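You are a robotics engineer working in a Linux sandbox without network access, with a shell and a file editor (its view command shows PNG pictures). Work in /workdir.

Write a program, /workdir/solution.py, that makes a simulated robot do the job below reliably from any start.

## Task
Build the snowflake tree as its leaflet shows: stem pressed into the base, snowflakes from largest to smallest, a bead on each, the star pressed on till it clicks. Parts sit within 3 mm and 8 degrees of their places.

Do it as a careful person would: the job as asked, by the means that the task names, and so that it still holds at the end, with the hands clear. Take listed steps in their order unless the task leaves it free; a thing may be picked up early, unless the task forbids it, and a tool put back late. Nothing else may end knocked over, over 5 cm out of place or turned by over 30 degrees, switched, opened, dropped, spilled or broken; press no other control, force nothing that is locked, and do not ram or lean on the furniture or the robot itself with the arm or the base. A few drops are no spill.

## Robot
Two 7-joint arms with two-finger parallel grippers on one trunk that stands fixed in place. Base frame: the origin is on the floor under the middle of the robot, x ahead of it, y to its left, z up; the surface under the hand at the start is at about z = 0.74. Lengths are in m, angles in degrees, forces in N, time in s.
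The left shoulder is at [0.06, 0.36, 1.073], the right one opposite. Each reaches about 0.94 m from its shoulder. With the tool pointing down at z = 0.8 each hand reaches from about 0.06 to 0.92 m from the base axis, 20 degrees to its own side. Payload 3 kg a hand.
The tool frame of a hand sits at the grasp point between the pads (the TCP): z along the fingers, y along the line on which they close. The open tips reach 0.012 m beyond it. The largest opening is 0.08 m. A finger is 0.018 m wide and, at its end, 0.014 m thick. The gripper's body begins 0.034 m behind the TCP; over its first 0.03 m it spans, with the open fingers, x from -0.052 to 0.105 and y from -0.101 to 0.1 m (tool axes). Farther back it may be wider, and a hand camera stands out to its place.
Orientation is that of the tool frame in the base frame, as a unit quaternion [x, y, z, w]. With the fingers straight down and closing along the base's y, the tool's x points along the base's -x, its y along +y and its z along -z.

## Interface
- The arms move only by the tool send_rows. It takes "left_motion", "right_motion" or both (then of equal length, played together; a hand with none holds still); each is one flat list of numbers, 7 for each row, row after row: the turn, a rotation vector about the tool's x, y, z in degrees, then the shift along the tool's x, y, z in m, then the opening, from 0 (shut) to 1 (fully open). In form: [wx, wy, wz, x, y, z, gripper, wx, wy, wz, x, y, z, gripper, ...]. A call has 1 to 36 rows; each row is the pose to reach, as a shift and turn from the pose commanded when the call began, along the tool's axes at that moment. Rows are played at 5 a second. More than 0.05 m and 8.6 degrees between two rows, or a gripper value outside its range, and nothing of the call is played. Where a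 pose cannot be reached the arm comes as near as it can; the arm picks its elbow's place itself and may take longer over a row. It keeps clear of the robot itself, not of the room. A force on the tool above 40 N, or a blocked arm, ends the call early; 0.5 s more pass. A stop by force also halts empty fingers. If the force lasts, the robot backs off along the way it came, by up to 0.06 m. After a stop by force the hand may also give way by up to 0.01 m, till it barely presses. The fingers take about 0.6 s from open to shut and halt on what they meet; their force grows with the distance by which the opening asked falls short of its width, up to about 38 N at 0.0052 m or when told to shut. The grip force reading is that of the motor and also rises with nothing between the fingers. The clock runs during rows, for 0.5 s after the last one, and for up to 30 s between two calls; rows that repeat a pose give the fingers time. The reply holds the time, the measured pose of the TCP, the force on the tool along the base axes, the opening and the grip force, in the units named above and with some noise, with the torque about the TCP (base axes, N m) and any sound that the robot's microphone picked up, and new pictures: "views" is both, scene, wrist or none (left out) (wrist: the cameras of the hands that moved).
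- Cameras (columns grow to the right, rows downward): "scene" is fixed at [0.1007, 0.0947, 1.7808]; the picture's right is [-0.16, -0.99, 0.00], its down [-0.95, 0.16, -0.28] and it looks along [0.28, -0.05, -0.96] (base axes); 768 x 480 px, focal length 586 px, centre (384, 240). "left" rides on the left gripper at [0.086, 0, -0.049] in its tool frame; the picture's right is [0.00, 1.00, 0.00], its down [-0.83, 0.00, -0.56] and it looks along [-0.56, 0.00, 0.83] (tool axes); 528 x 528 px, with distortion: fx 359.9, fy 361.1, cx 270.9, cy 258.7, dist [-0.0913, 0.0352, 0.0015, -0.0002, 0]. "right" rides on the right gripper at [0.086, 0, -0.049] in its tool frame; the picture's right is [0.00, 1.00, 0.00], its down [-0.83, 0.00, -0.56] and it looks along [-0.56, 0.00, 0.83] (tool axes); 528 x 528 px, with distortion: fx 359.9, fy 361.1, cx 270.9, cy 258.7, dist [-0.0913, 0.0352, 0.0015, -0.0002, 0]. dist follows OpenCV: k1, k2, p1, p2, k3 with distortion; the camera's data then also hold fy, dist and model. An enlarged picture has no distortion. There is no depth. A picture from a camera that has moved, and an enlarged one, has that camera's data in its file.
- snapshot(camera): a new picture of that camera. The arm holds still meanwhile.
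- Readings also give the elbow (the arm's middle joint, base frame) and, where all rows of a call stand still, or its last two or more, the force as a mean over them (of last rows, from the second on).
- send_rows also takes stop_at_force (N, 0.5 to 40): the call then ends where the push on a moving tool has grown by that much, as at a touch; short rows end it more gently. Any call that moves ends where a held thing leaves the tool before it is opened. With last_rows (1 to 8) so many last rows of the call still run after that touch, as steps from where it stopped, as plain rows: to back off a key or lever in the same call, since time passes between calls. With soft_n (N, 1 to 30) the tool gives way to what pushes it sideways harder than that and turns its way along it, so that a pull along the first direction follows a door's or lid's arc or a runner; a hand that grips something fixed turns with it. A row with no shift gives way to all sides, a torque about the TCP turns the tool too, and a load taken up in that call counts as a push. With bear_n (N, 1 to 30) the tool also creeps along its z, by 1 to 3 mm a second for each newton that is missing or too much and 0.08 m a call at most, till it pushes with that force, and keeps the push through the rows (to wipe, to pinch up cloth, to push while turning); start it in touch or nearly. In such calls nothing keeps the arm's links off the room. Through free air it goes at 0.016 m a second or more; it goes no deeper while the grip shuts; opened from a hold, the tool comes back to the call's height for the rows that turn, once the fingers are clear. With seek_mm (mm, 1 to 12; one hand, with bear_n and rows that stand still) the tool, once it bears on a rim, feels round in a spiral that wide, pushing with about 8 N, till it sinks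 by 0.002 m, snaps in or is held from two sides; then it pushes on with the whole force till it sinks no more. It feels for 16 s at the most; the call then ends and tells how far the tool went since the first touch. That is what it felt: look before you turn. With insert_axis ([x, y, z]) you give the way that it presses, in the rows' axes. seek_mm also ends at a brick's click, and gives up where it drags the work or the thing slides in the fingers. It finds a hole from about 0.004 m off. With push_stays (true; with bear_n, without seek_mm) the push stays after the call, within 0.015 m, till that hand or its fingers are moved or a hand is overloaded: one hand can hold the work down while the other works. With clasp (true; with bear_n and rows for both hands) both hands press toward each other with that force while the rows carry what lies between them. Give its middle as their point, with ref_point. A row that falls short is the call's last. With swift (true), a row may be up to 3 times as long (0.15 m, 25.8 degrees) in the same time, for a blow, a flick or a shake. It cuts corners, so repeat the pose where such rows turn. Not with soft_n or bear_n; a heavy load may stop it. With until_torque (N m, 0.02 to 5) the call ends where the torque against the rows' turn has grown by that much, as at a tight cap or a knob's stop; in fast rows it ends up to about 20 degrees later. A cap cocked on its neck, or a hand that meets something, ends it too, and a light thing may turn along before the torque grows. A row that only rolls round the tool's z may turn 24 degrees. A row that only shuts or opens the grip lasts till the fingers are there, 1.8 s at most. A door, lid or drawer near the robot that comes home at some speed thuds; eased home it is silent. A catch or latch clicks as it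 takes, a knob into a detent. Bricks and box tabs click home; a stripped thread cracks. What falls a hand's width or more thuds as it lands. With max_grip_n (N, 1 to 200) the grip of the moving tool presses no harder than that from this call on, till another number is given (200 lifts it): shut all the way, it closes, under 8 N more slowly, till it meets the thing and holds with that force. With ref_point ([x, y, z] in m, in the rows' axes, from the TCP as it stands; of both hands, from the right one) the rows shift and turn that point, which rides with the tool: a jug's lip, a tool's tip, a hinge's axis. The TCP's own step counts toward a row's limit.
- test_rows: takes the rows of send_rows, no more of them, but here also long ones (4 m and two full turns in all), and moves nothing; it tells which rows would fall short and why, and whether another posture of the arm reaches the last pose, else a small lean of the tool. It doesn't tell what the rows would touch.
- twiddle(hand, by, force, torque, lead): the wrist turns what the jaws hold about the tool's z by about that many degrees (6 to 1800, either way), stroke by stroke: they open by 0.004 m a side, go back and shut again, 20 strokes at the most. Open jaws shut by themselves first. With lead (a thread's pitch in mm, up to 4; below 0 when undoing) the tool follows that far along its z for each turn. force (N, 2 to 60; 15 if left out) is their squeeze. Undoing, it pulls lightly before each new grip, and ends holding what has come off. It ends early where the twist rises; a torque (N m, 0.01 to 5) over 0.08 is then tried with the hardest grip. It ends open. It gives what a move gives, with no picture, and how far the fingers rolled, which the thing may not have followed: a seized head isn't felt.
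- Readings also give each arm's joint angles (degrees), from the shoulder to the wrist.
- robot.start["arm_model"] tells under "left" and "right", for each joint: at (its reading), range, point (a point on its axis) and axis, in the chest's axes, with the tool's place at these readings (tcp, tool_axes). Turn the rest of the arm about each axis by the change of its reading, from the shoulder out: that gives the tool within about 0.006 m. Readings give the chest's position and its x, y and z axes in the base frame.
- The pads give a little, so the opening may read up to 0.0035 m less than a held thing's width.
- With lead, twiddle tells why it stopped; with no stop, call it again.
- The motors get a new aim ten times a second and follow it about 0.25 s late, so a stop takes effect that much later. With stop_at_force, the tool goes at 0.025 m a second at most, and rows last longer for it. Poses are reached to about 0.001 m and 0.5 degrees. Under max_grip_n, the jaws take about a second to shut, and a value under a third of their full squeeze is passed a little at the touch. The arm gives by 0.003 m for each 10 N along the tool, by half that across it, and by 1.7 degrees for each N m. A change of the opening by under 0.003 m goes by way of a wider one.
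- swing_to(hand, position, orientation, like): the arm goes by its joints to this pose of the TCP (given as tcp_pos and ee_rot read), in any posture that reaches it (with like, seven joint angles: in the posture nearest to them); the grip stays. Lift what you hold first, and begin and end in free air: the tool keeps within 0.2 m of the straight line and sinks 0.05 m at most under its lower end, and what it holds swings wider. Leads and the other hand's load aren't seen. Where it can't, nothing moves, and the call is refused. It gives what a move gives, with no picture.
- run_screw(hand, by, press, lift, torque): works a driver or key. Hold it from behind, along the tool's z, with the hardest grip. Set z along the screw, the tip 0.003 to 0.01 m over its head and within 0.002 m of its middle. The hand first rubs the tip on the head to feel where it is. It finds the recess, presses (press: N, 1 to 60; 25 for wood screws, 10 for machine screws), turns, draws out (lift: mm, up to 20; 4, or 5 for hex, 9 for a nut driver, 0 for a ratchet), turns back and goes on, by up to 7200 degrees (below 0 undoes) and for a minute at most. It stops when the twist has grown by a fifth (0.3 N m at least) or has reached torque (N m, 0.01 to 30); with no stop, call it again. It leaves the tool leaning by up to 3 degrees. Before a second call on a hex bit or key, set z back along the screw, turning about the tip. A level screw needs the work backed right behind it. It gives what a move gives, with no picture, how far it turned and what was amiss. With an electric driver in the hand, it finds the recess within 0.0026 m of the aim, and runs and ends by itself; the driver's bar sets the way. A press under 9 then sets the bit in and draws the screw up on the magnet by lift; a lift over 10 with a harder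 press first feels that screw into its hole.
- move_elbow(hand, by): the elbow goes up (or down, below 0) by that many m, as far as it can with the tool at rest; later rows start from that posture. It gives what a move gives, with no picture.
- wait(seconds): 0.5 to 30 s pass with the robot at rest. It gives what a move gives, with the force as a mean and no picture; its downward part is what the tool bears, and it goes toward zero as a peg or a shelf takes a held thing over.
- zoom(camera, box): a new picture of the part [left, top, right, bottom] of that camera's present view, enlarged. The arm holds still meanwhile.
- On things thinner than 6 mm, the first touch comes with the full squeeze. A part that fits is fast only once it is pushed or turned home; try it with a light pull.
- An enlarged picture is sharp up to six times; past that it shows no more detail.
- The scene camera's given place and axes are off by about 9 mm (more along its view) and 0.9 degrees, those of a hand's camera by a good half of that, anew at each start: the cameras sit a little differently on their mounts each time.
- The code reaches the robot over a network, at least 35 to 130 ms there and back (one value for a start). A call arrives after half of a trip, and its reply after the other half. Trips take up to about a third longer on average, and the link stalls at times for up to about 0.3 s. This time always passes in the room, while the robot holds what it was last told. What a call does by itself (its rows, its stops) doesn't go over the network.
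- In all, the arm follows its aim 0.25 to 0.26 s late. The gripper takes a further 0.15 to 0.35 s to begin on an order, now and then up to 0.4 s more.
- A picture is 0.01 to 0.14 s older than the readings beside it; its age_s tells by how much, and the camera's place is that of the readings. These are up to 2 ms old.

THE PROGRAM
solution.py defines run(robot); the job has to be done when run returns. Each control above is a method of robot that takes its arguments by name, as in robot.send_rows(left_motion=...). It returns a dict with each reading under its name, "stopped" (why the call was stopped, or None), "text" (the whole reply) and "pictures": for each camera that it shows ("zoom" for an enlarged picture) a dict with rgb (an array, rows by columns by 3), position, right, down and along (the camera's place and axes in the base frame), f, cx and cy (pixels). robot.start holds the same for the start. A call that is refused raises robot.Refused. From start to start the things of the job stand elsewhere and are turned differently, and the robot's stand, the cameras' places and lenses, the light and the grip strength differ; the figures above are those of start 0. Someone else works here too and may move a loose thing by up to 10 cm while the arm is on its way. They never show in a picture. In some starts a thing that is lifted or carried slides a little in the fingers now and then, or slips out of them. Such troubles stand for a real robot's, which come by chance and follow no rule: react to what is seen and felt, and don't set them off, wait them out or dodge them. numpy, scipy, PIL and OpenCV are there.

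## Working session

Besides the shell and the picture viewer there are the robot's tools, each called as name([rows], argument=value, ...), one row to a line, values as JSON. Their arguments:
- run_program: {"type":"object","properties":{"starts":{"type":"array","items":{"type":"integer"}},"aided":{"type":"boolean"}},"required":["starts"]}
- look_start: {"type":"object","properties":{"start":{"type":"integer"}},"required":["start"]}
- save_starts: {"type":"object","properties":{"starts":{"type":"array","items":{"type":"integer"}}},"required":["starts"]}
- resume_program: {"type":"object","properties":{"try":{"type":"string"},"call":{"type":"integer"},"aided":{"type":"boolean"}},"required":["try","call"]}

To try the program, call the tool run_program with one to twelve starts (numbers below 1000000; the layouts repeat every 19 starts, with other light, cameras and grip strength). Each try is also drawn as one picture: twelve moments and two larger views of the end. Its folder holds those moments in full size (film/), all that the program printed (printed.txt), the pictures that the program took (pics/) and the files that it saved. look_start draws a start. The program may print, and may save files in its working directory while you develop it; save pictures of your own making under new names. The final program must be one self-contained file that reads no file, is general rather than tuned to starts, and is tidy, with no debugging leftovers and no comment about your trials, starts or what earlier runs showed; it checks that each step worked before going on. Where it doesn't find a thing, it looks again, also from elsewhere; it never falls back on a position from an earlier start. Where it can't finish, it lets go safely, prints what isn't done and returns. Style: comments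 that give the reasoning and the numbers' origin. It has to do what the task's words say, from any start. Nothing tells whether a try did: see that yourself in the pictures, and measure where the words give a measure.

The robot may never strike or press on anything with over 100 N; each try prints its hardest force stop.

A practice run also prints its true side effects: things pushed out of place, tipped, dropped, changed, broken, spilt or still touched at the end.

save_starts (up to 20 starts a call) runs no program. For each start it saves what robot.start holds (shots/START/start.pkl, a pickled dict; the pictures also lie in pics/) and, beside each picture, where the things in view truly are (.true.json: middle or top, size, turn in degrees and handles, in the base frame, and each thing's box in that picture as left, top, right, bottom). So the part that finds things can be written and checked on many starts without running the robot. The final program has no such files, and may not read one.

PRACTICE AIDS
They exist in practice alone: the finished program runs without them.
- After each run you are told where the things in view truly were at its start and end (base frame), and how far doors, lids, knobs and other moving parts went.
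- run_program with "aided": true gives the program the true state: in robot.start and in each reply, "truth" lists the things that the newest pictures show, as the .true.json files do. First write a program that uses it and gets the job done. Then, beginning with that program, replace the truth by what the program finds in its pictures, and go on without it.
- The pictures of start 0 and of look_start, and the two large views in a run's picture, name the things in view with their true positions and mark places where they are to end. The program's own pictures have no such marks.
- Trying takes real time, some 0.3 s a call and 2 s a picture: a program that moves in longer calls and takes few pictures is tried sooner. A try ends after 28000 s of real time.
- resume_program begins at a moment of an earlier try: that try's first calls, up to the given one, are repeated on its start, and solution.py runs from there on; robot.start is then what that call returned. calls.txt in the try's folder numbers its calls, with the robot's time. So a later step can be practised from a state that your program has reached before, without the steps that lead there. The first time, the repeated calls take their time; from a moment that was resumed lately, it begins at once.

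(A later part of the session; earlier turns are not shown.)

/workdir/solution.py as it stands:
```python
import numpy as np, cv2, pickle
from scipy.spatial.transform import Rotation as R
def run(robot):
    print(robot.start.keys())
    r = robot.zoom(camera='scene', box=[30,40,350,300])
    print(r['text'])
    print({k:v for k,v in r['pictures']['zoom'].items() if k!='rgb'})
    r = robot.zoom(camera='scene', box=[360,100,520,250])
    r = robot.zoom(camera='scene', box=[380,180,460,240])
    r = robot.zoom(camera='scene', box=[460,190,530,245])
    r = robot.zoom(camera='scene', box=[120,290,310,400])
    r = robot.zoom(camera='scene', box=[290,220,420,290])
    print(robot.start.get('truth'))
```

run_program(starts=[4], aided=true)

```text
start 4: the program ran to its end; ended at 1 s after 6 calls; force stops 0; side effects: none; picture: runs/002_start4/film.png
truly, at the start (base frame, m): huge green snowflake middle [0.685, 0.3, 0.766], turned -90.0 degrees; red wooden bead middle [0.722, 0.043, 0.759], turned 55.0 degrees; large white snowflake middle [0.69, -0.255, 0.766], turned -67.0 degrees; red wooden bead middle [0.452, 0.142, 0.759], turned 161.0 degrees; large green snowflake middle [0.54, 0.29, 0.766], turned -44.0 degrees; red wooden bead middle [0.592, -0.079, 0.759], turned 82.0 degrees; medium white snowflake middle [0.55, -0.25, 0.766], turned -21.0 degrees; red wooden bead middle [0.514, -0.097, 0.759], turned 124.0 degrees; medium green snowflake middle [0.7, 0.165, 0.766], turned 2.0 degrees; red wooden bead middle [0.486, 0.102, 0.759], turned 135.0 degrees; small white snowflake middle [0.705, -0.125, 0.766], turned 25.0 degrees; red wooden bead middle [0.541, -0.051, 0.759], turned 28.0 degrees; small green snowflake middle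 [0.59, 0.17, 0.766], turned 48.0 degrees; red wooden bead middle [0.457, -0.083, 0.759], turned 140.0 degrees; tree stem middle [0.6, -0.13, 0.845], turned -90.0 degrees; gold star topper middle [0.485, -0.175, 0.783], turned -90.0 degrees
truly, at the end (base frame, m): huge green snowflake middle [0.685, 0.3, 0.766], turned -90.0 degrees; red wooden bead middle [0.722, 0.043, 0.759], turned 55.0 degrees; large white snowflake middle [0.69, -0.255, 0.766], turned -67.0 degrees; red wooden bead middle [0.452, 0.142, 0.759], turned 161.0 degrees; large green snowflake middle [0.54, 0.29, 0.766], turned -44.0 degrees; red wooden bead middle [0.592, -0.079, 0.759], turned 82.0 degrees; medium white snowflake middle [0.55, -0.25, 0.766], turned -21.0 degrees; red wooden bead middle [0.514, -0.097, 0.759], turned 124.0 degrees; medium green snowflake middle [0.7, 0.165, 0.766], turned 2.0 degrees; red wooden bead middle [0.486, 0.102, 0.759], turned 135.0 degrees; small white snowflake middle [0.705, -0.125, 0.766], turned 25.0 degrees; red wooden bead middle [0.541, -0.051, 0.759], turned 28.0 degrees; small green snowflake middle [0.59, 0.17, 0.766], turned 48.0 degrees; red wooden bead middle [0.457, -0.083, 0.759], turned 140.0 degrees; tree stem middle [0.6, -0.13, 0.845], turned -90.0 degrees; gold star topper middle [0.485, -0.175, 0.783], turned -90.0 degrees
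38]), 'along': array([ 0.5287, -0.6831, -0.5038]), 'f': 1217.3, 'cx': 708.9, 'cy': 369.2, 'age_s': 0.115}
[{'name': 'huge green snowflake', 'centre': [0.685, 0.3, 0.766], 'size': [0.114, 0.099, 0.004], 'yaw': -90.0, 'tilt': 0, 'foot_top_z': [0.764, 0.768]}, {'name': 'red wooden bead', 'centre': [0.722, 0.043, 0.759], 'size': [0.021, 0.021, 0.015], 'yaw': 55.0, 'tilt': 0, 'foot_top_z': [0.752, 0.767]}, {'name': 'large white snowflake', 'centre': [0.69, -0.255, 0.766], 'size': [0.104, 0.09, 0.004], 'yaw': -67.0, 'tilt': 0, 'foot_top_z': [0.764, 0.768]}, {'name': 'red wooden bead', 'centre': [0.452, 0.142, 0.759], 'size': [0.021, 0.021, 0.015], 'yaw': 161.0, 'tilt': 0, 'foot_top_z': [0.752, 0.767]}, {'name': 'large green snowflake', 'centre': [0.54, 0.29, 0.766], 'size': [0.094, 0.081, 0.004], 'yaw': -44.0, 'tilt': 0, 'foot_top_z': [0.764, 0.768]}, {'name': 'red wooden bead', 'centre': [0.592, -0.079, 0.759], 'size': [0.021, 0.021, 0.015], 'yaw': 82.0, 'tilt': 0, 'foot_top_z': [0.752, 0.767]}, {'name': 'medium white snowflake', 'centre': [0.55, -0.25, 0.766], 'size': [0.084, 0.073, 0.004], 'yaw': -21.0, 'tilt': 0, 'foot_top_z': [0.764, 0.768]}, {'name': 'red wooden bead', 'centre': [0.514, -0.097, 0.759], 'size': [0.021, 0.021, 0.015], 'yaw': 124.0, 'tilt': 0, 'foot_top_z': [0.752, 0.767]}, {'name': 'medium green snowflake', 'centre': [0.7, 0.165, 0.766], 'size': [0.074, 0.064, 0.004], 'yaw': 2.0, 'tilt': 0, 'foot_top_z': [0.764, 0.768]}, {'name': 'red wooden bead', 'centre': [0.486, 0.102, 0.759], 'size': [0.021, 0.021, 0.015], 'yaw': 135.0, 'tilt': 0, 'foot_top_z': [0.752, 0.767]}, {'name': 'small white snowflake', 'centre': [0.705, -0.125, 0.766], 'size': [0.064, 0.055, 0.004], 'yaw': 25.0, 'tilt': 0, 'foot_top_z': [0.764, 0.768]}, {'name': 'red wooden bead', 'centre': [0.541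, -0.051, 0.759], 'size': [0.021, 0.021, 0.015], 'yaw': 28.0, 'tilt': 0, 'foot_top_z': [0.752, 0.767]}, {'name': 'small green snowflake', 'centre': [0.59, 0.17, 0.766], 'size': [0.054, 0.047, 0.004], 'yaw': 48.0, 'tilt': 0, 'foot_top_z': [0.764, 0.768]}, {'name': 'red wooden bead', 'centre': [0.457, -0.083, 0.759], 'size': [0.021, 0.021, 0.015], 'yaw': 140.0, 'tilt': 0, 'foot_top_z': [0.752, 0.767]}, {'name': 'tree stem', 'centre': [0.6, -0.13, 0.845], 'size': [0.024, 0.024, 0.185], 'yaw': -90.0, 'tilt': 0, 'foot_top_z': [0.753, 0.938]}, {'name': 'gold star topper', 'centre': [0.485, -0.175, 0.783], 'size': [0.049, 0.013, 0.062], 'yaw': -90.0, 'tilt': 0, 'foot_top_z': [0.752, 0.814]}]
```

```bash
cd /workdir; ls -R runs/002_start4; head -c 1500 runs/002_start4/printed.txt; cat runs/002_start4/calls.txt
```

```text
runs/002_start4:
calls.txt
film
film.png
pics
printed.txt
solution.py

runs/002_start4/film:
00_0s.png
01_0s.png
02_0s.png
03_0s.png
04_0s.png
05_0s.png
06_1s.png
07_1s.png
08_1s.png
09_1s.png
10_1s.png
11_1s.png

runs/002_start4/pics:
000_left.json
000_left.png
000_right.json
000_right.png
000_scene.json
000_scene.png
001_zoom.json
001_zoom.png
002_zoom.json
002_zoom.png
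003_zoom.json
003_zoom.png
004_zoom.json
004_zoom.png
005_zoom.json
005_zoom.png
006_zoom.json
006_zoom.png
dict_keys(['stopped', 'text', 'time', 'left_tcp_pos', 'left_ee_rot', 'left_wrist_force', 'left_moment', 'left_finger_gap', 'left_gripper_force', 'left_joint angles', 'left_elbow', 'right_tcp_pos', 'right_ee_rot', 'right_wrist_force', 'right_moment', 'right_finger_gap', 'right_gripper_force', 'right_joint angles', 'right_elbow', 'chest position', 'chest axes', 'truth', 'pictures', 'arm_model'])
1.85 times; it has an f, cx and cy of its own
{'position': array([0.0594, 0.6848, 1.2931]), 'right': array([-0.7908, -0.6121,  0.    ]), 'down': array([-0.3083,  0.3984, -0.8638]), 'along': array([ 0.5287, -0.6831, -0.5038]), 'f': 1217.3, 'cx': 708.9, 'cy': 369.2, 'age_s': 0.115}
[{'name': 'huge green snowflake', 'centre': [0.685, 0.3, 0.766], 'size': [0.114, 0.099, 0.004], 'yaw': -90.0, 'tilt': 0, 'foot_top_z': [0.764, 0.768]}, {'name': 'red wooden bead', 'centre': [0.722, 0.043, 0.759], 'size': [0.021, 0.021, 0.015], 'yaw': 55.0, 'tilt': 0, 'foot_top_z': [0.752, 0.767]}, {'name': 'large white snowflake', 'centre': [0.69, -0.255, 0.766], 'size': [0.104, 0.09, 0.004], 'yaw': -67.0, 'tilt': 0, 'foot_top_z': [0.764, 0.768]}, {'name': 'red wooden bead', 'centre': [0.452, 0.142, 0.759], 'size': [0.021, 0.021, 0.015], 'yaw': 161.0, 'tilt': 0, 'foot_top_z': [0.752, 0.767]}, {'name': 'large green snowflake', 'centre': [0.54, 0.29, 0.766], 'size': [0.094, 0.081, 0.004], 'yaw': -44.0, 'tilt': 0, 'foot_top_z': [0.764, 0.768]}, {'name': 'red wooden bead', 'centre': [0.592, -0.079, 0.759], 'size': 1 0.1 s zoom
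2 0.2 s zoom
3 0.3 s zoom
4 0.4 s zoom
5 0.5 s zoom
6 0.6 s zoom
```

View /workdir/runs/002_start4/film.png

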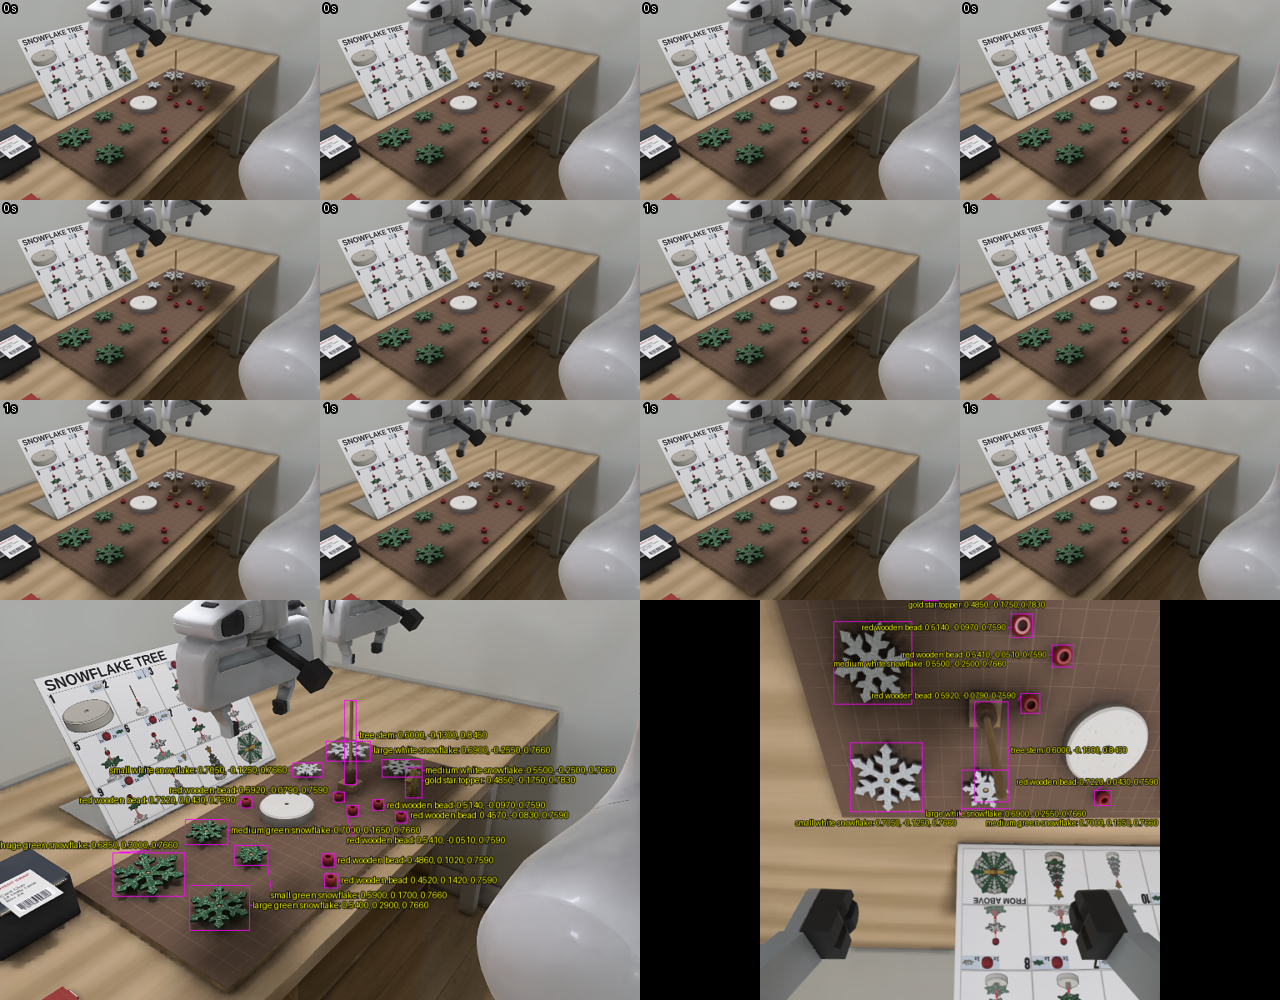

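```bash
cd /workdir; mkdir -p dev; cat > dev/lib0.py <<'EOF'
import numpy as np, cv2, pickle
from scipy.spatial.transform import Rotation as R
np.set_printoptions(precision=4, suppress=True, linewidth=160)
DOWN = R.from_quat([0,1,0,0])
def rot(yaw=0, pitch=0):
    # pitch>0: fingers lean forward (+x at yaw 0)
    return R.from_euler('z', yaw, degrees=True)*R.from_euler('y', -pitch, degrees=True)*DOWN
class Arm:
    def __init__(s, robot, side):
        s.robot, s.side = robot, side
        s.read(robot.start); s.sync(); s.g = min(1, s.gap/0.08)
    def read(s, r):
        s.r = r
        s.pos = np.array(r[s.side+'_tcp_pos']); s.rot = R.from_quat(r[s.side+'_ee_rot'])
        s.gap = r[s.side+'_finger_gap']; s.F = np.array(r[s.side+'_wrist_force'])
    def sync(s):
        s.cp, s.cr = s.pos.copy(), s.rot
    def rows(s, pos, ro, g, step, turn=8.0, hold=0):
        d = s.cr.inv().apply(pos - s.cp); w = (s.cr.inv()*ro).as_rotvec(degrees=True)
        n = max(1, int(np.ceil(np.linalg.norm(d)/step)), int(np.ceil(np.linalg.norm(w)/turn)))
        out = [[*(w*k/n), *(d*k/n), g] for k in range(1, n+1)]
        return out + [out[-1]]*hold
    def go(s, pos=None, ro=None, g=None, step=0.04, hold=0, **kw):
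        pos = s.cp if pos is None else np.array(pos, float); ro = s.cr if ro is None else ro
        s.g = s.g if g is None else g
        while True:
            rows = s.rows(pos, ro, s.g, step, hold=hold)
            part = rows[:36]
            r = s.robot.send_rows(**{s.side+'_motion': [float(v) for row in part for v in row]}, **kw)
            s.read(r)
            if r['stopped'] or any(k in kw for k in ('bear_n','soft_n','seek_mm')):
                s.sync(); return r
            s.cp = s.cp + s.cr.apply(part[-1][3:6]); s.cr = s.cr*R.from_rotvec(part[-1][:3], degrees=True)
            if len(rows) <= 36: return r
    def look(s, target, dist, yaw=0, pitch=0, **kw):
        ro = rot(yaw, pitch)
        pos = np.array(target) - dist*ro.apply([-0.562,0,0.827]) - ro.apply([0.086,0,-0.049])
        return s.go(pos, ro, **kw)
    def zoom(s, k=2, at=(271,259)):
        h = 264/k
        return s.robot.zoom(camera=s.side, box=[at[0]-h, at[1]-h, at[0]+h, at[1]+h])
EOF
cat > dev/e1.py <<'EOF'
def run(robot):
    L, Rr = Arm(robot,'left'), Arm(robot,'right')
    L.go([0.35,0.45,1.1])
    Rr.go([0.5,-0.2,1.15])
    r = Rr.go([0.5,-0.07,1.12], rot(0,5), views='both'); print(r['text'])
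    r = Rr.go([0.5,-0.07,1.05], rot(0,15), views='both'); print(r['text'])
    for b in ([100,60,280,240],[260,60,440,240],[100,200,280,380],[260,200,440,380]):
        r = robot.zoom(camera='right', box=b); print(r['text'], r['pictures']['zoom']['rgb'].shape)
EOF
cat dev/lib0.py dev/e1.py > solution.py
```

```text
(no output)
```

run_program(starts=[0])

```text
start 0: the program ran to its end; ended at 7 s after 8 calls; force stops 0; side effects: none; picture: runs/003_start0/film.png
truly, at the start (base frame, m): huge green snowflake middle [0.535, 0.3, 0.766], turned -90.0 degrees; red wooden bead middle [0.337, 0.014, 0.759], turned -91.0 degrees; large white snowflake middle [0.54, -0.255, 0.766], turned -67.0 degrees; red wooden bead middle [0.293, -0.088, 0.759], turned 1.0 degrees; large green snowflake middle [0.39, 0.29, 0.766], turned -44.0 degrees; red wooden bead middle [0.409, -0.073, 0.759], turned 118.0 degrees; medium white snowflake middle [0.4, -0.25, 0.766], turned -21.0 degrees; red wooden bead middle [0.371, -0.124, 0.759], turned -174.0 degrees; medium green snowflake middle [0.55, 0.165, 0.766], turned 2.0 degrees; red wooden bead middle [0.358, 0.113, 0.759], turned -2.0 degrees; small white snowflake middle [0.555, -0.125, 0.766], turned 25.0 degrees; red wooden bead middle [0.295, 0.019, 0.759], turned 50.0 degrees; small green snowflake middle [0.44, 0.17, 0.766], turned 48.0 degrees; red wooden bead middle [0.299, 0.097, 0.759], turned 59.0 degrees; tree stem middle [0.45, -0.13, 0.845], turned -90.0 degrees; gold star topper middle [0.335, -0.175, 0.783], turned -90.0 degrees
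truly, at the end (base frame, m): huge green snowflake middle [0.535, 0.3, 0.766], turned -90.0 degrees; red wooden bead middle [0.337, 0.014, 0.759], turned -91.0 degrees; large white snowflake middle [0.54, -0.255, 0.766], turned -67.0 degrees; red wooden bead middle [0.293, -0.088, 0.759], turned 1.0 degrees; large green snowflake middle [0.39, 0.29, 0.766], turned -44.0 degrees; red wooden bead middle [0.409, -0.073, 0.759], turned 118.0 degrees; medium white snowflake middle [0.4, -0.25, 0.766], turned -21.0 degrees; red wooden bead middle [0.371, -0.124, 0.759], turned -174.0 degrees; medium green snowflake middle [0.55, 0.165, 0.766], turned 2.0 degrees; red wooden bead middle [0.358, 0.113, 0.759], turned -2.0 degrees; small white snowflake middle [0.555, -0.125, 0.766], turned 25.0 degrees; red wooden bead middle [0.295, 0.019, 0.759], turned 50.0 degrees; small green snowflake middle [0.44, 0.17, 0.766], turned 48.0 degrees; red wooden bead middle [0.299, 0.097, 0.759], turned 59.0 degrees; tree stem middle [0.45, -0.13, 0.845], turned -90.0 degrees; gold star topper middle [0.335, -0.175, 0.783], turned -90.0 degrees
time: 4.8
left_tcp_pos: [0.349, 0.4495, 1.1004]
left_ee_rot: [0.0, 1.0, 0.0, 0.0]
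left_wrist_force: [-0.4, -0.3, -0.1]
left_moment: [0.04, -0.01, 0.0]
left_finger_gap: 0.0799
left_gripper_force: 0.0
left_joint angles: [-6.8, -47.8, -8.8, 155.2, -6.9, 72.4, -10.6]
left_elbow: [-0.1204, 0.3495, 1.3477]
right_tcp_pos: [0.5, -0.0686, 1.1183]
right_ee_rot: [0.0, 0.999, -0.003, 0.042]
right_wrist_force: [-0.4, 0.5, -0.4]
right_moment: [0.01, -0.03, 0.02]
right_finger_gap: 0.0801
right_gripper_force: 0.0
right_joint angles: [17.2, -7.7, 16.5, 121.0, -0.8, 62.6, 33.9]
right_elbow: [0.0881, -0.3264, 1.3987]
right joints allow a turn about the tool's z of: [80.0, -240.0]
chest position: [0.0, -0.0001, 1.073]
chest axes: [[1.0, 0.0, 0.0001], [0.0, 1.0, 0.0], [-0.0001, 0.0, 1.0]]
time: 6.0
left_tcp_pos: [0.3492, 0.4496, 1.1003]
left_ee_rot: [0.0, 1.0, 0.0, 0.0]
left_wrist_force: [-0.4, 0.0, 0.1]
left_moment: [-0.05, 0.01, -0.01]
left_finger_gap: 0.0799
left_gripper_force: 0.1
left_joint angles: [-6.7, -47.8, -8.9, 155.2, -6.9, 72.4, -10.6]
left_elbow: [-0.1231, 0.3499, 1.3495]
right_tcp_pos: [0.4991, -0.0687, 1.0483]
right_ee_rot: [0.002, 0.991, 0.001, 0.131]
right_wrist_force: [0.5, 0.2, 0.3]
right_moment: [0.04, 0.0, 0.02]
right_finger_gap: 0.0801
right_gripper_force: 0.1
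right_joint angles: [16.6, -7.9, 18.5, 134.5, -9.3, 40.9, 41.8]
right_elbow: [0.0841, -0.3267, 1.3954]
right joints allow a turn about the tool's z of: [80.0, -250.0]
chest position: [0.0002, 0.0, 1.073]
chest axes: [[1.0, 0.0, -0.0001], [0.0, 1.0, 0.0], [0.0001, 0.0, 1.0]]
2.80 times; it has an f, cx and cy of its own (528, 528, 3)
2.80 times; it has an f, cx and cy of its own (528, 528, 3)
2.86 times; it has an f, cx and cy of its own (528, 528, 3)
2.86 times; it has an f, cx and cy of its own (528, 528, 3)
```

```bash
cd /workdir; ls runs/003_start0/pics | grep png; cat > dev/mont.py <<'EOF'
import sys, cv2, numpy as np
# usage: mont.py out cols size rot180(0/1) files...
out, cols, size, rt = sys.argv[1], int(sys.argv[2]), int(sys.argv[3]), int(sys.argv[4])
ims=[]
for f in sys.argv[5:]:
    im=cv2.imread(f)
    if rt: im=cv2.rotate(im,cv2.ROTATE_180)
    h,w=im.shape[:2]; s=size/max(h,w)
    im=cv2.resize(im,(round(w*s),round(h*s)),interpolation=cv2.INTER_AREA if s<1 else cv2.INTER_CUBIC)
    c=np.zeros((size,size,3),np.uint8); c[:im.shape[0],:im.shape[1]]=im
    cv2.putText(c,f.split('/')[-1][:-4],(3,14),0,0.5,(0,255,255),1)
    ims.append(c)
while len(ims)%cols: ims.append(np.zeros_like(ims[0]))
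cv2.imwrite(out,np.vstack([np.hstack(ims[i:i+cols]) for i in range(0,len(ims),cols)]))
EOF
python3 dev/mont.py /tmp/a.png 3 528 1 runs/003_start0/pics/00[1-9]_right.png runs/003_start0/pics/*zoom.png
```

```text
000_left.png
000_right.png
000_scene.png
003_right.png
003_scene.png
004_right.png
004_scene.png
005_zoom.png
006_zoom.png
007_zoom.png
008_zoom.png
```

View /tmp/a.png

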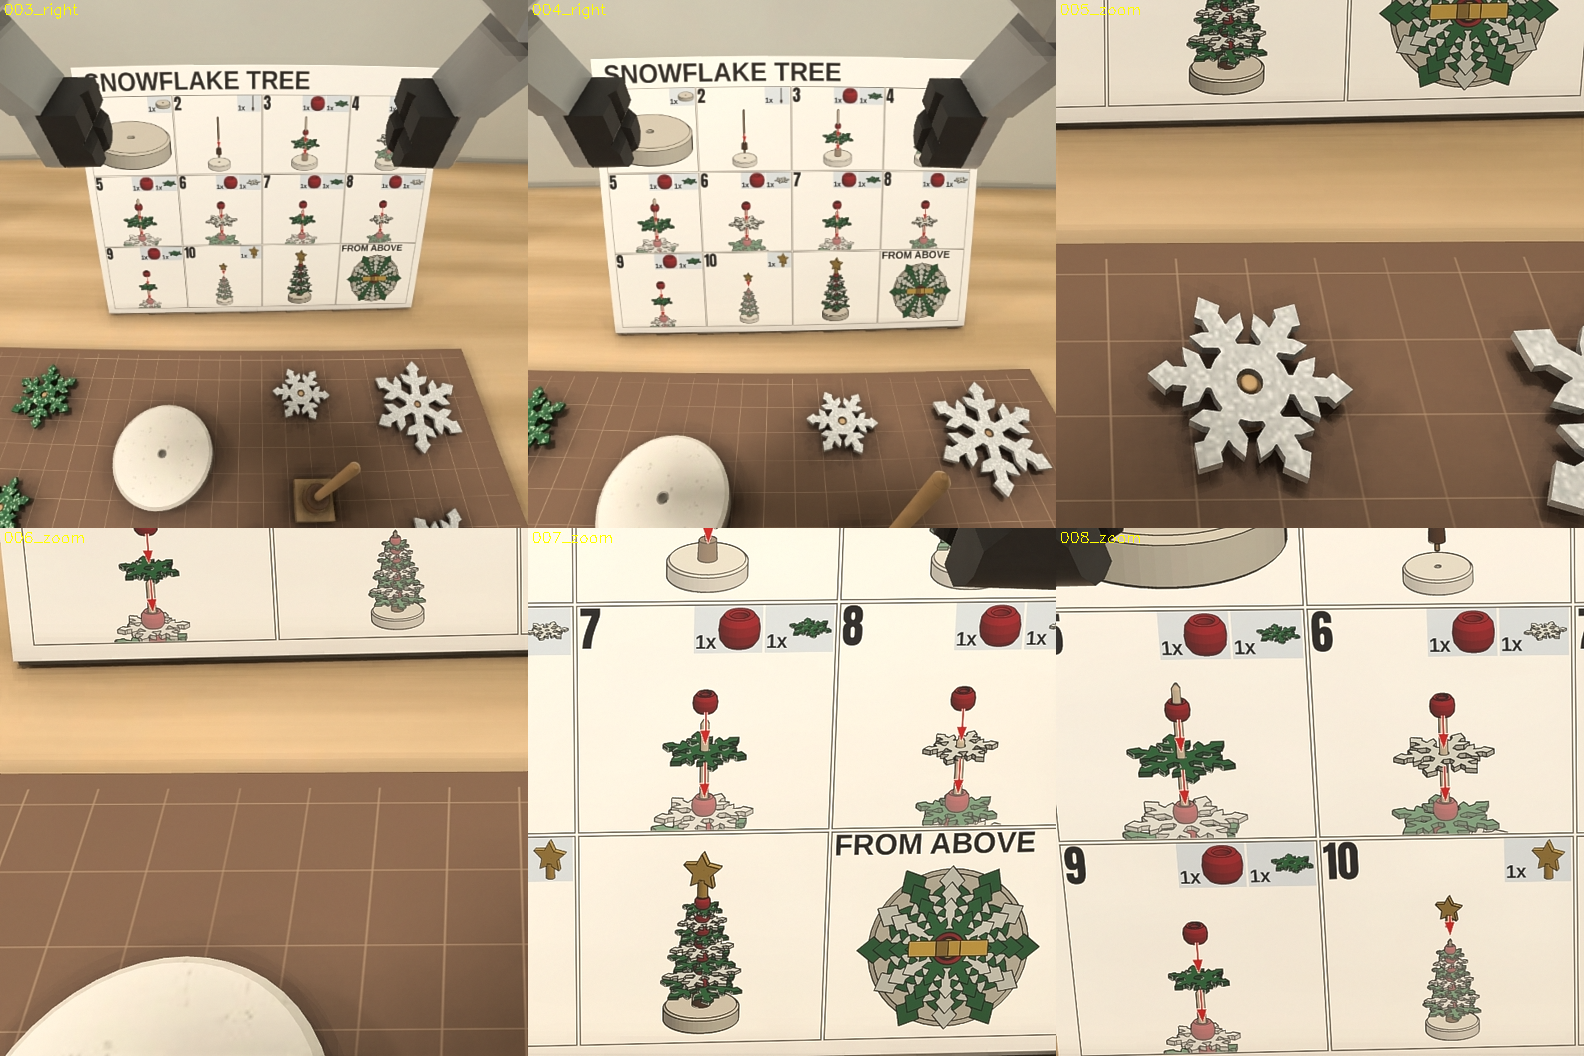

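```bash
cd /workdir; cat > dev/e2.py <<'EOF'
def run(robot):
    L, Rr = Arm(robot,'left'), Arm(robot,'right')
    L.go([0.45,0.45,1.1])
    Rr.go([0.45,-0.2,1.05])
    Rr.look([0.70,-0.13,0.85], 0.25, 0, 56); print(Rr.r['text']); 
    Rr.zoom(1.2); Rr.zoom(5,(271,160)); Rr.zoom(5,(271,370))
    Rr.go(Rr.cp+[-0.08,0,0.03])
    Rr.look([0.585,-0.175,0.785], 0.2, 0, 45); Rr.zoom(3)
    Rr.go(Rr.cp+[0,0,0.15])
    Rr.look([0.585,-0.175,0.785], 0.2, 60, 45); Rr.zoom(3)
    Rr.go(Rr.cp+[0,0,0.15])
    Rr.go([0.45,-0.05,1.0], rot(0,30))
    Rr.look([0.611,0.033,0.759], 0.2, 0, 42); Rr.zoom(6); 
    Rr.look([0.74,0.025,0.77], 0.2, 0, 30); Rr.zoom(2); 
    Rr.go([0.45,-0.3,1.0], rot(0,30))
    Rr.look([0.65,-0.25,0.76], 0.2, 20, 45); Rr.zoom(3); 
    Rr.go([0.45,-0.2,1.1], rot(0,0))
    # the other hand from the side
    L.go([0.5,0.2,1.05], rot(0,0))
    Rr.look([0.47,0.2,1.10], 0.4, 90, 56); print(Rr.r['text']); Rr.zoom(1.8)
    L.go([0.47,0.2,1.05], rot(90,0)); Rr.zoom(1.5)
    L.go([0.47,0.2,1.05], rot(90,0), g=0.25, hold=5); Rr.zoom(5,(271,230))
    L.go([0.47,0.2,1.05], rot(0,0)); Rr.zoom(5,(271,230))
EOF
cat dev/lib0.py dev/e2.py > solution.py
```

```text
(no output)
```

run_program(starts=[3])

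```text
start 3: the program ran to its end; ended at 48 s after 31 calls; force stops 0; side effects: none; picture: runs/004_start3/film.png
truly, at the start (base frame, m): huge green snowflake middle [0.785, 0.3, 0.766], turned -90.0 degrees; red wooden bead middle [0.576, 0.139, 0.759], turned 175.0 degrees; large white snowflake middle [0.79, -0.255, 0.766], turned -67.0 degrees; red wooden bead middle [0.582, -0.066, 0.759], turned 32.0 degrees; large green snowflake middle [0.64, 0.29, 0.766], turned -44.0 degrees; red wooden bead middle [0.611, 0.033, 0.759], turned 34.0 degrees; medium white snowflake middle [0.65, -0.25, 0.766], turned -21.0 degrees; red wooden bead middle [0.633, -0.116, 0.759], turned 102.0 degrees; medium green snowflake middle [0.8, 0.165, 0.766], turned 2.0 degrees; red wooden bead middle [0.515, -0.024, 0.747], turned 33.0 degrees; small white snowflake middle [0.805, -0.125, 0.766], turned 25.0 degrees; red wooden bead middle [0.524, 0.139, 0.747], turned -105.0 degrees; small green snowflake middle [0.69, 0.17, 0.766], turned 48.0 degrees; red wooden bead middle [0.543, -0.105, 0.759], turned -107.0 degrees; tree stem middle [0.7, -0.13, 0.845], turned -90.0 degrees; gold star topper middle [0.585, -0.175, 0.783], turned -90.0 degrees
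truly, at the end (base frame, m): huge green snowflake middle [0.785, 0.3, 0.766], turned -90.0 degrees; red wooden bead middle [0.576, 0.139, 0.759], turned 175.0 degrees; large white snowflake middle [0.79, -0.255, 0.766], turned -67.0 degrees; red wooden bead middle [0.582, -0.066, 0.759], turned 32.0 degrees; large green snowflake middle [0.64, 0.29, 0.766], turned -44.0 degrees; red wooden bead middle [0.611, 0.033, 0.759], turned 34.0 degrees; medium green snowflake middle [0.8, 0.165, 0.766], turned 2.0 degrees; red wooden bead middle [0.515, -0.024, 0.747], turned 33.0 degrees; small white snowflake middle [0.805, -0.125, 0.766], turned 25.0 degrees; red wooden bead middle [0.524, 0.139, 0.747], turned -105.0 degrees; small green snowflake middle [0.69, 0.17, 0.766], turned 48.0 degrees; red wooden bead middle [0.543, -0.105, 0.759], turned -107.0 degrees; tree stem middle [0.7, -0.13, 0.845], turned -90.0 degrees; brown project board middle [0.7, 0.02, 0.754], turned -90.0 degrees; plaster tree base middle [0.74, 0.02, 0.763], turned -90.0 degrees
time: 7.4
left_tcp_pos: [0.4509, 0.4493, 1.1005]
left_ee_rot: [0.0, 1.0, 0.0, 0.0]
left_wrist_force: [0.5, 0.5, 0.2]
left_moment: [0.03, 0.04, -0.01]
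left_finger_gap: 0.0798
left_gripper_force: 0.1
left_joint angles: [-3.7, -27.4, -8.3, 141.6, -4.2, 65.6, -9.3]
left_elbow: [-0.0137, 0.3666, 1.3908]
right_tcp_pos: [0.537, -0.1295, 0.8925]
right_ee_rot: [0.001, 0.882, -0.002, 0.471]
right_wrist_force: [0.9, -0.7, 0.5]
right_moment: [0.01, -0.04, 0.03]
right_finger_gap: 0.08
right_gripper_force: 0.1
right_joint angles: [-53.4, 53.2, 79.3, 146.8, -138.9, 67.8, 118.8]
right_elbow: [0.2797, -0.5229, 1.2508]
right joints allow a turn about the tool's z of: [30.0, -360.0]
chest position: [0.0, 0.0001, 1.0729]
chest axes: [[1.0, 0.0, 0.0], [0.0, 1.0, 0.0], [0.0, 0.0, 1.0]]
time: 37.6
left_tcp_pos: [0.5007, 0.1997, 1.0496]
left_ee_rot: [0.0, 1.0, 0.0, 0.0]
left_wrist_force: [0.3, 0.2, -0.4]
left_moment: [0.0, 0.02, 0.01]
left_finger_gap: 0.0798
left_gripper_force: 0.0
left_joint angles: [8.3, -12.3, 11.3, 135.4, 2.9, 56.6, 17.8]
left_elbow: [0.0702, 0.3404, 1.401]
right_tcp_pos: [0.4692, -0.1119, 1.1426]
right_ee_rot: [-0.624, 0.624, 0.333, 0.332]
right_wrist_force: [0.0, -0.6, 0.5]
right_moment: [-0.01, 0.0, -0.01]
right_finger_gap: 0.08
right_gripper_force: 0.0
right_joint angles: [-76.6, 85.5, 108.1, 142.7, -47.0, 46.1, -31.2]
right_elbow: [0.2103, -0.6463, 1.1236]
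right joints allow a turn about the tool's z of: [220.0, -180.0]
chest position: [0.0001, 0.0001, 1.0729]
chest axes: [[1.0, 0.0, -0.0001], [0.0, 1.0, 0.0], [0.0001, 0.0, 1.0]]
```

```bash
cd /workdir; f=(runs/004_start3/pics/*zoom.png); python3 dev/mont.py /tmp/a.png 3 528 1 ${f[@]:0:6}; python3 dev/mont.py /tmp/b.png 3 528 1 ${f[@]:6:6}
```

```text
(no output)
```

View /tmp/a.png

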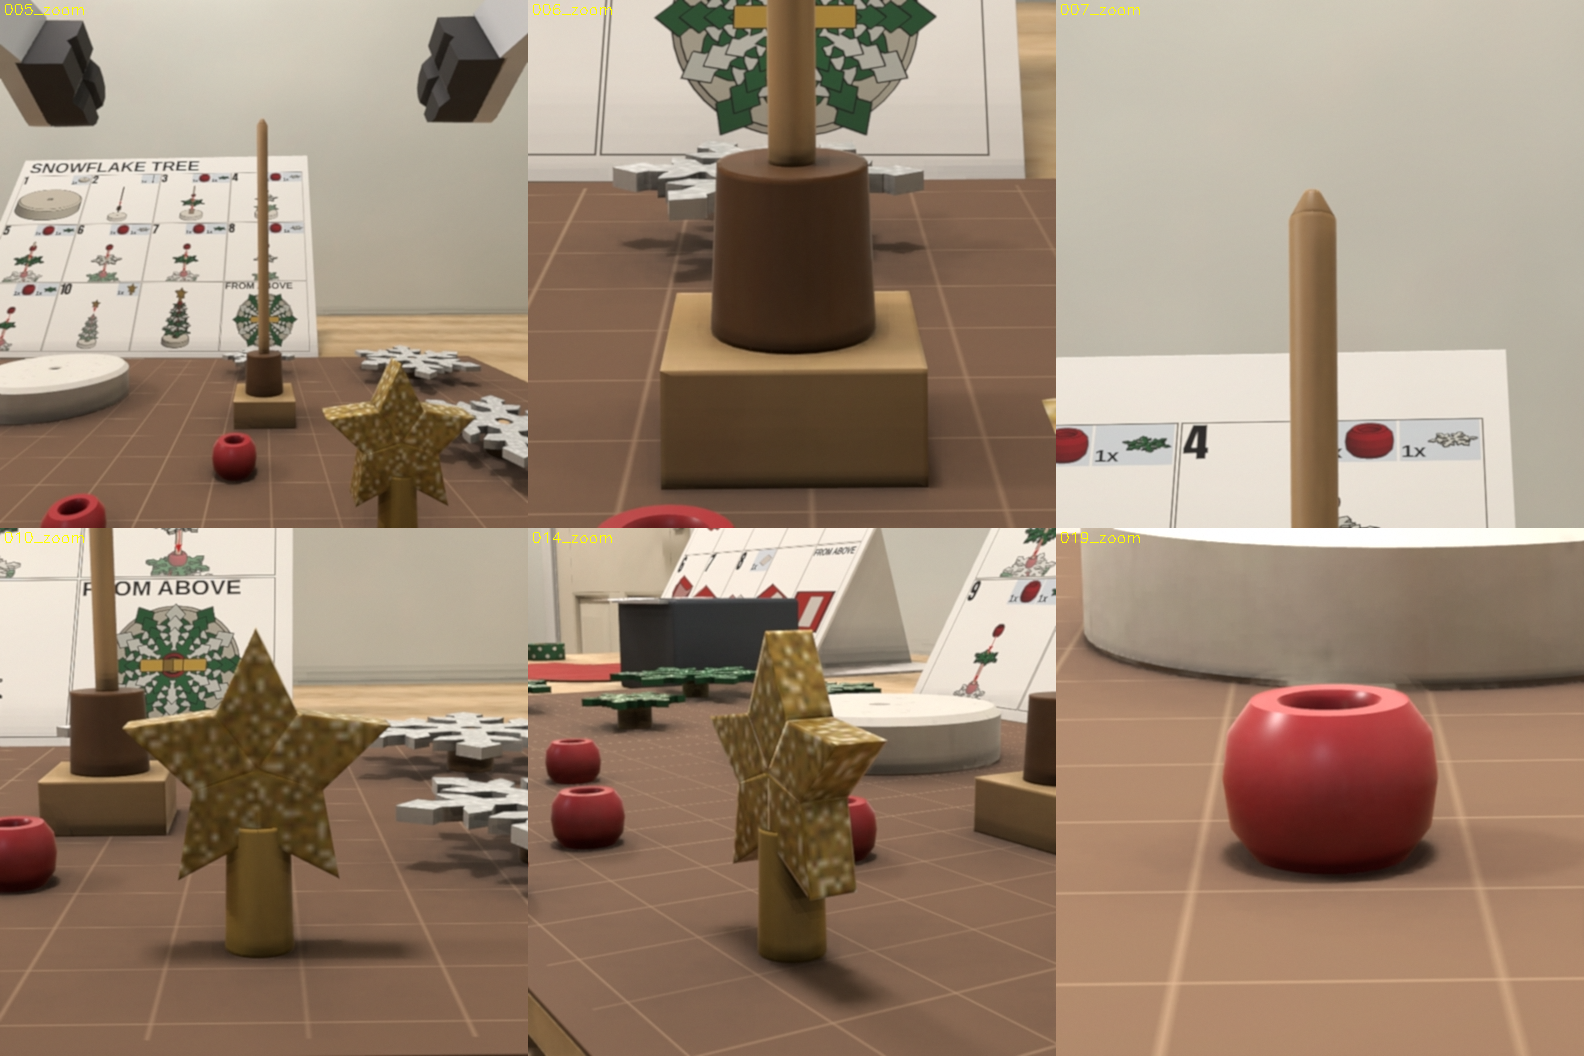

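View /tmp/b.png

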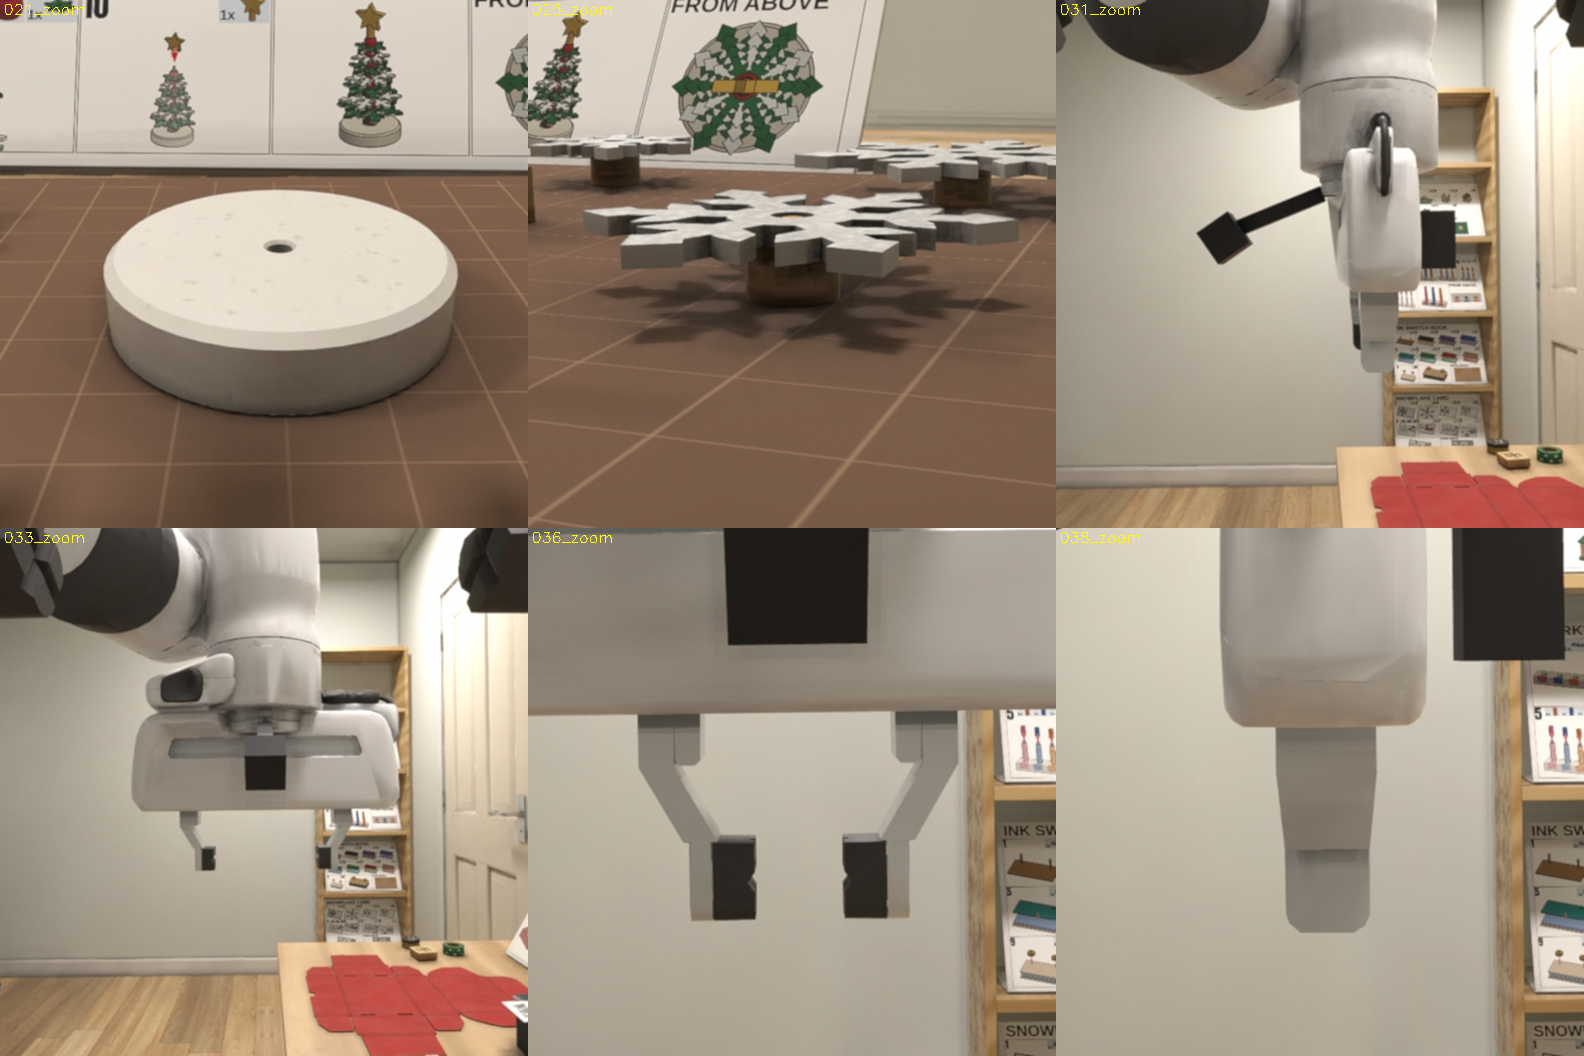

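```bash
cd /workdir; cat > dev/lib1.py <<'EOF'
import numpy as np, cv2, pickle
from scipy.spatial.transform import Rotation as R
np.set_printoptions(precision=4, suppress=True, linewidth=160)
FLIP = R.from_euler('x', 180, degrees=True)
def rot(head, lean):
    return R.from_euler('ZY', [head, -lean], degrees=True)*FLIP
class Arm:
    def __init__(s, robot, side):
        s.robot, s.side = robot, side
        s.read(robot.start); s.sync(); s.g = min(1, s.gap/0.08)
        s.head, s.lean = (180. if side=='left' else -180.), 0.
    def read(s, r):
        s.r = r
        s.pos = np.array(r[s.side+'_tcp_pos']); s.rot = R.from_quat(r[s.side+'_ee_rot'])
        s.gap = r[s.side+'_finger_gap']; s.F = np.array(r[s.side+'_wrist_force']); s.q = r[s.side+'_joint angles']
    def sync(s):
        s.cp, s.cr = s.pos.copy(), s.rot
    def go(s, pos=None, head=None, lean=None, g=None, step=0.04, hold=0, **kw):
        pos = s.cp if pos is None else np.array(pos, float)
        head = s.head if head is None else head; lean = s.lean if lean is None else lean
        s.g = s.g if g is None else g
        n = max(1, int(np.ceil(np.linalg.norm(pos-s.cp)/step)), int(np.ceil(np.hypot(head-s.head, lean-s.lean)/7.5)))
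        path = [(s.cp+(pos-s.cp)*k/n, s.head+(head-s.head)*k/n, s.lean+(lean-s.lean)*k/n) for k in range(1,n+1)]
        path += [path[-1]]*hold
        while path:
            part, path = path[:18], path[18:]
            rows = [[*(s.cr.inv()*rot(h,l)).as_rotvec(degrees=True), *s.cr.inv().apply(p-s.cp), s.g] for p,h,l in part]
            k = dict(kw)
            if path: k.pop('views', None)
            r = s.robot.send_rows(**{s.side+'_motion': [float(v) for row in rows for v in row]}, **k)
            s.read(r)
            s.cp, s.head, s.lean = part[-1]; s.cr = rot(s.head, s.lean)
            if r['stopped'] or any(k in kw for k in ('bear_n','soft_n','seek_mm')):
                print('stopped:', r['stopped']); s.sync(); return r
        return r
    def look(s, target, dist, head=0, lean=34, **kw):
        ro = rot(head, lean)
        pos = np.array(target) - dist*ro.apply([-0.562,0,0.827]) - ro.apply([0.086,0,-0.049])
        return s.go(pos, head, lean, **kw)
    def zoom(s, k=2, at=(271,259)):
        h = 264/k
        r = s.robot.zoom(camera=s.side, box=[at[0]-h, at[1]-h, at[0]+h, at[1]+h]); return r
    def say(s, tag=''):
        print(tag, s.side, 'err', (s.pos-s.cp)*1000, 'rot', (s.cr.inv()*s.rot).as_rotvec(degrees=True).round(2), 'q', s.q, 'F', s.F, 'gap', s.gap, s.r[s.side+'_gripper_force'], 'elbow', s.r[s.side+'_elbow'])
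def extra(r):
    return [l for l in r['text'].split('\n') if not l.startswith(('left_','right_','chest','time','left joints','right joints'))]
EOF
cat > dev/e3.py <<'EOF'
def run(robot):
    L, Rr = Arm(robot,'left'), Arm(robot,'right')
    ox, oy = 0.15, 0
    L.go([0.5,0.35,1.1]); Rr.go([0.5,-0.3,1.1])
    L.go(head=90); Rr.look([0.5,0.35,1.15], 0.5, -90, -56); Rr.zoom(2.5); Rr.say()
    Rr.go([0.5,-0.3,1.1], -90, 0)
    L.go(head=0); L.go(lean=34); L.say(); Rr.go(head=0); Rr.go(lean=34); Rr.say()
    for x,y,d in [(0.535,0.3,.114),(0.39,0.29,.094),(0.55,0.165,.074),(0.44,0.17,.054)]:
        L.look([x+ox,y+oy,0.768], 0.22); L.say(); L.zoom(0.22*528/360/(d*1.15))
    L.look([0.5,0.2,0.75], 0.35, views='wrist'); L.say()
    L.go([0.5,0.4,1.1])
    for x,y,d in [(0.54,-0.255,.104),(0.40,-0.25,.084),(0.555,-0.125,.064)]:
        Rr.go(Rr.cp*[1,1,0]+[0,0,1.0])
        Rr.look([x+ox,y+oy,0.768], 0.3); Rr.say(); Rr.zoom(0.3*528/360/(d*1.15))
    Rr.look([0.55,-0.1,0.75], 0.4, views='wrist'); Rr.say()
    Rr.look([0.64,0.02,0.75], 0.3, views='wrist'); Rr.say()
EOF
cat dev/lib1.py dev/e3.py > solution.py
```

```text
(no output)
```

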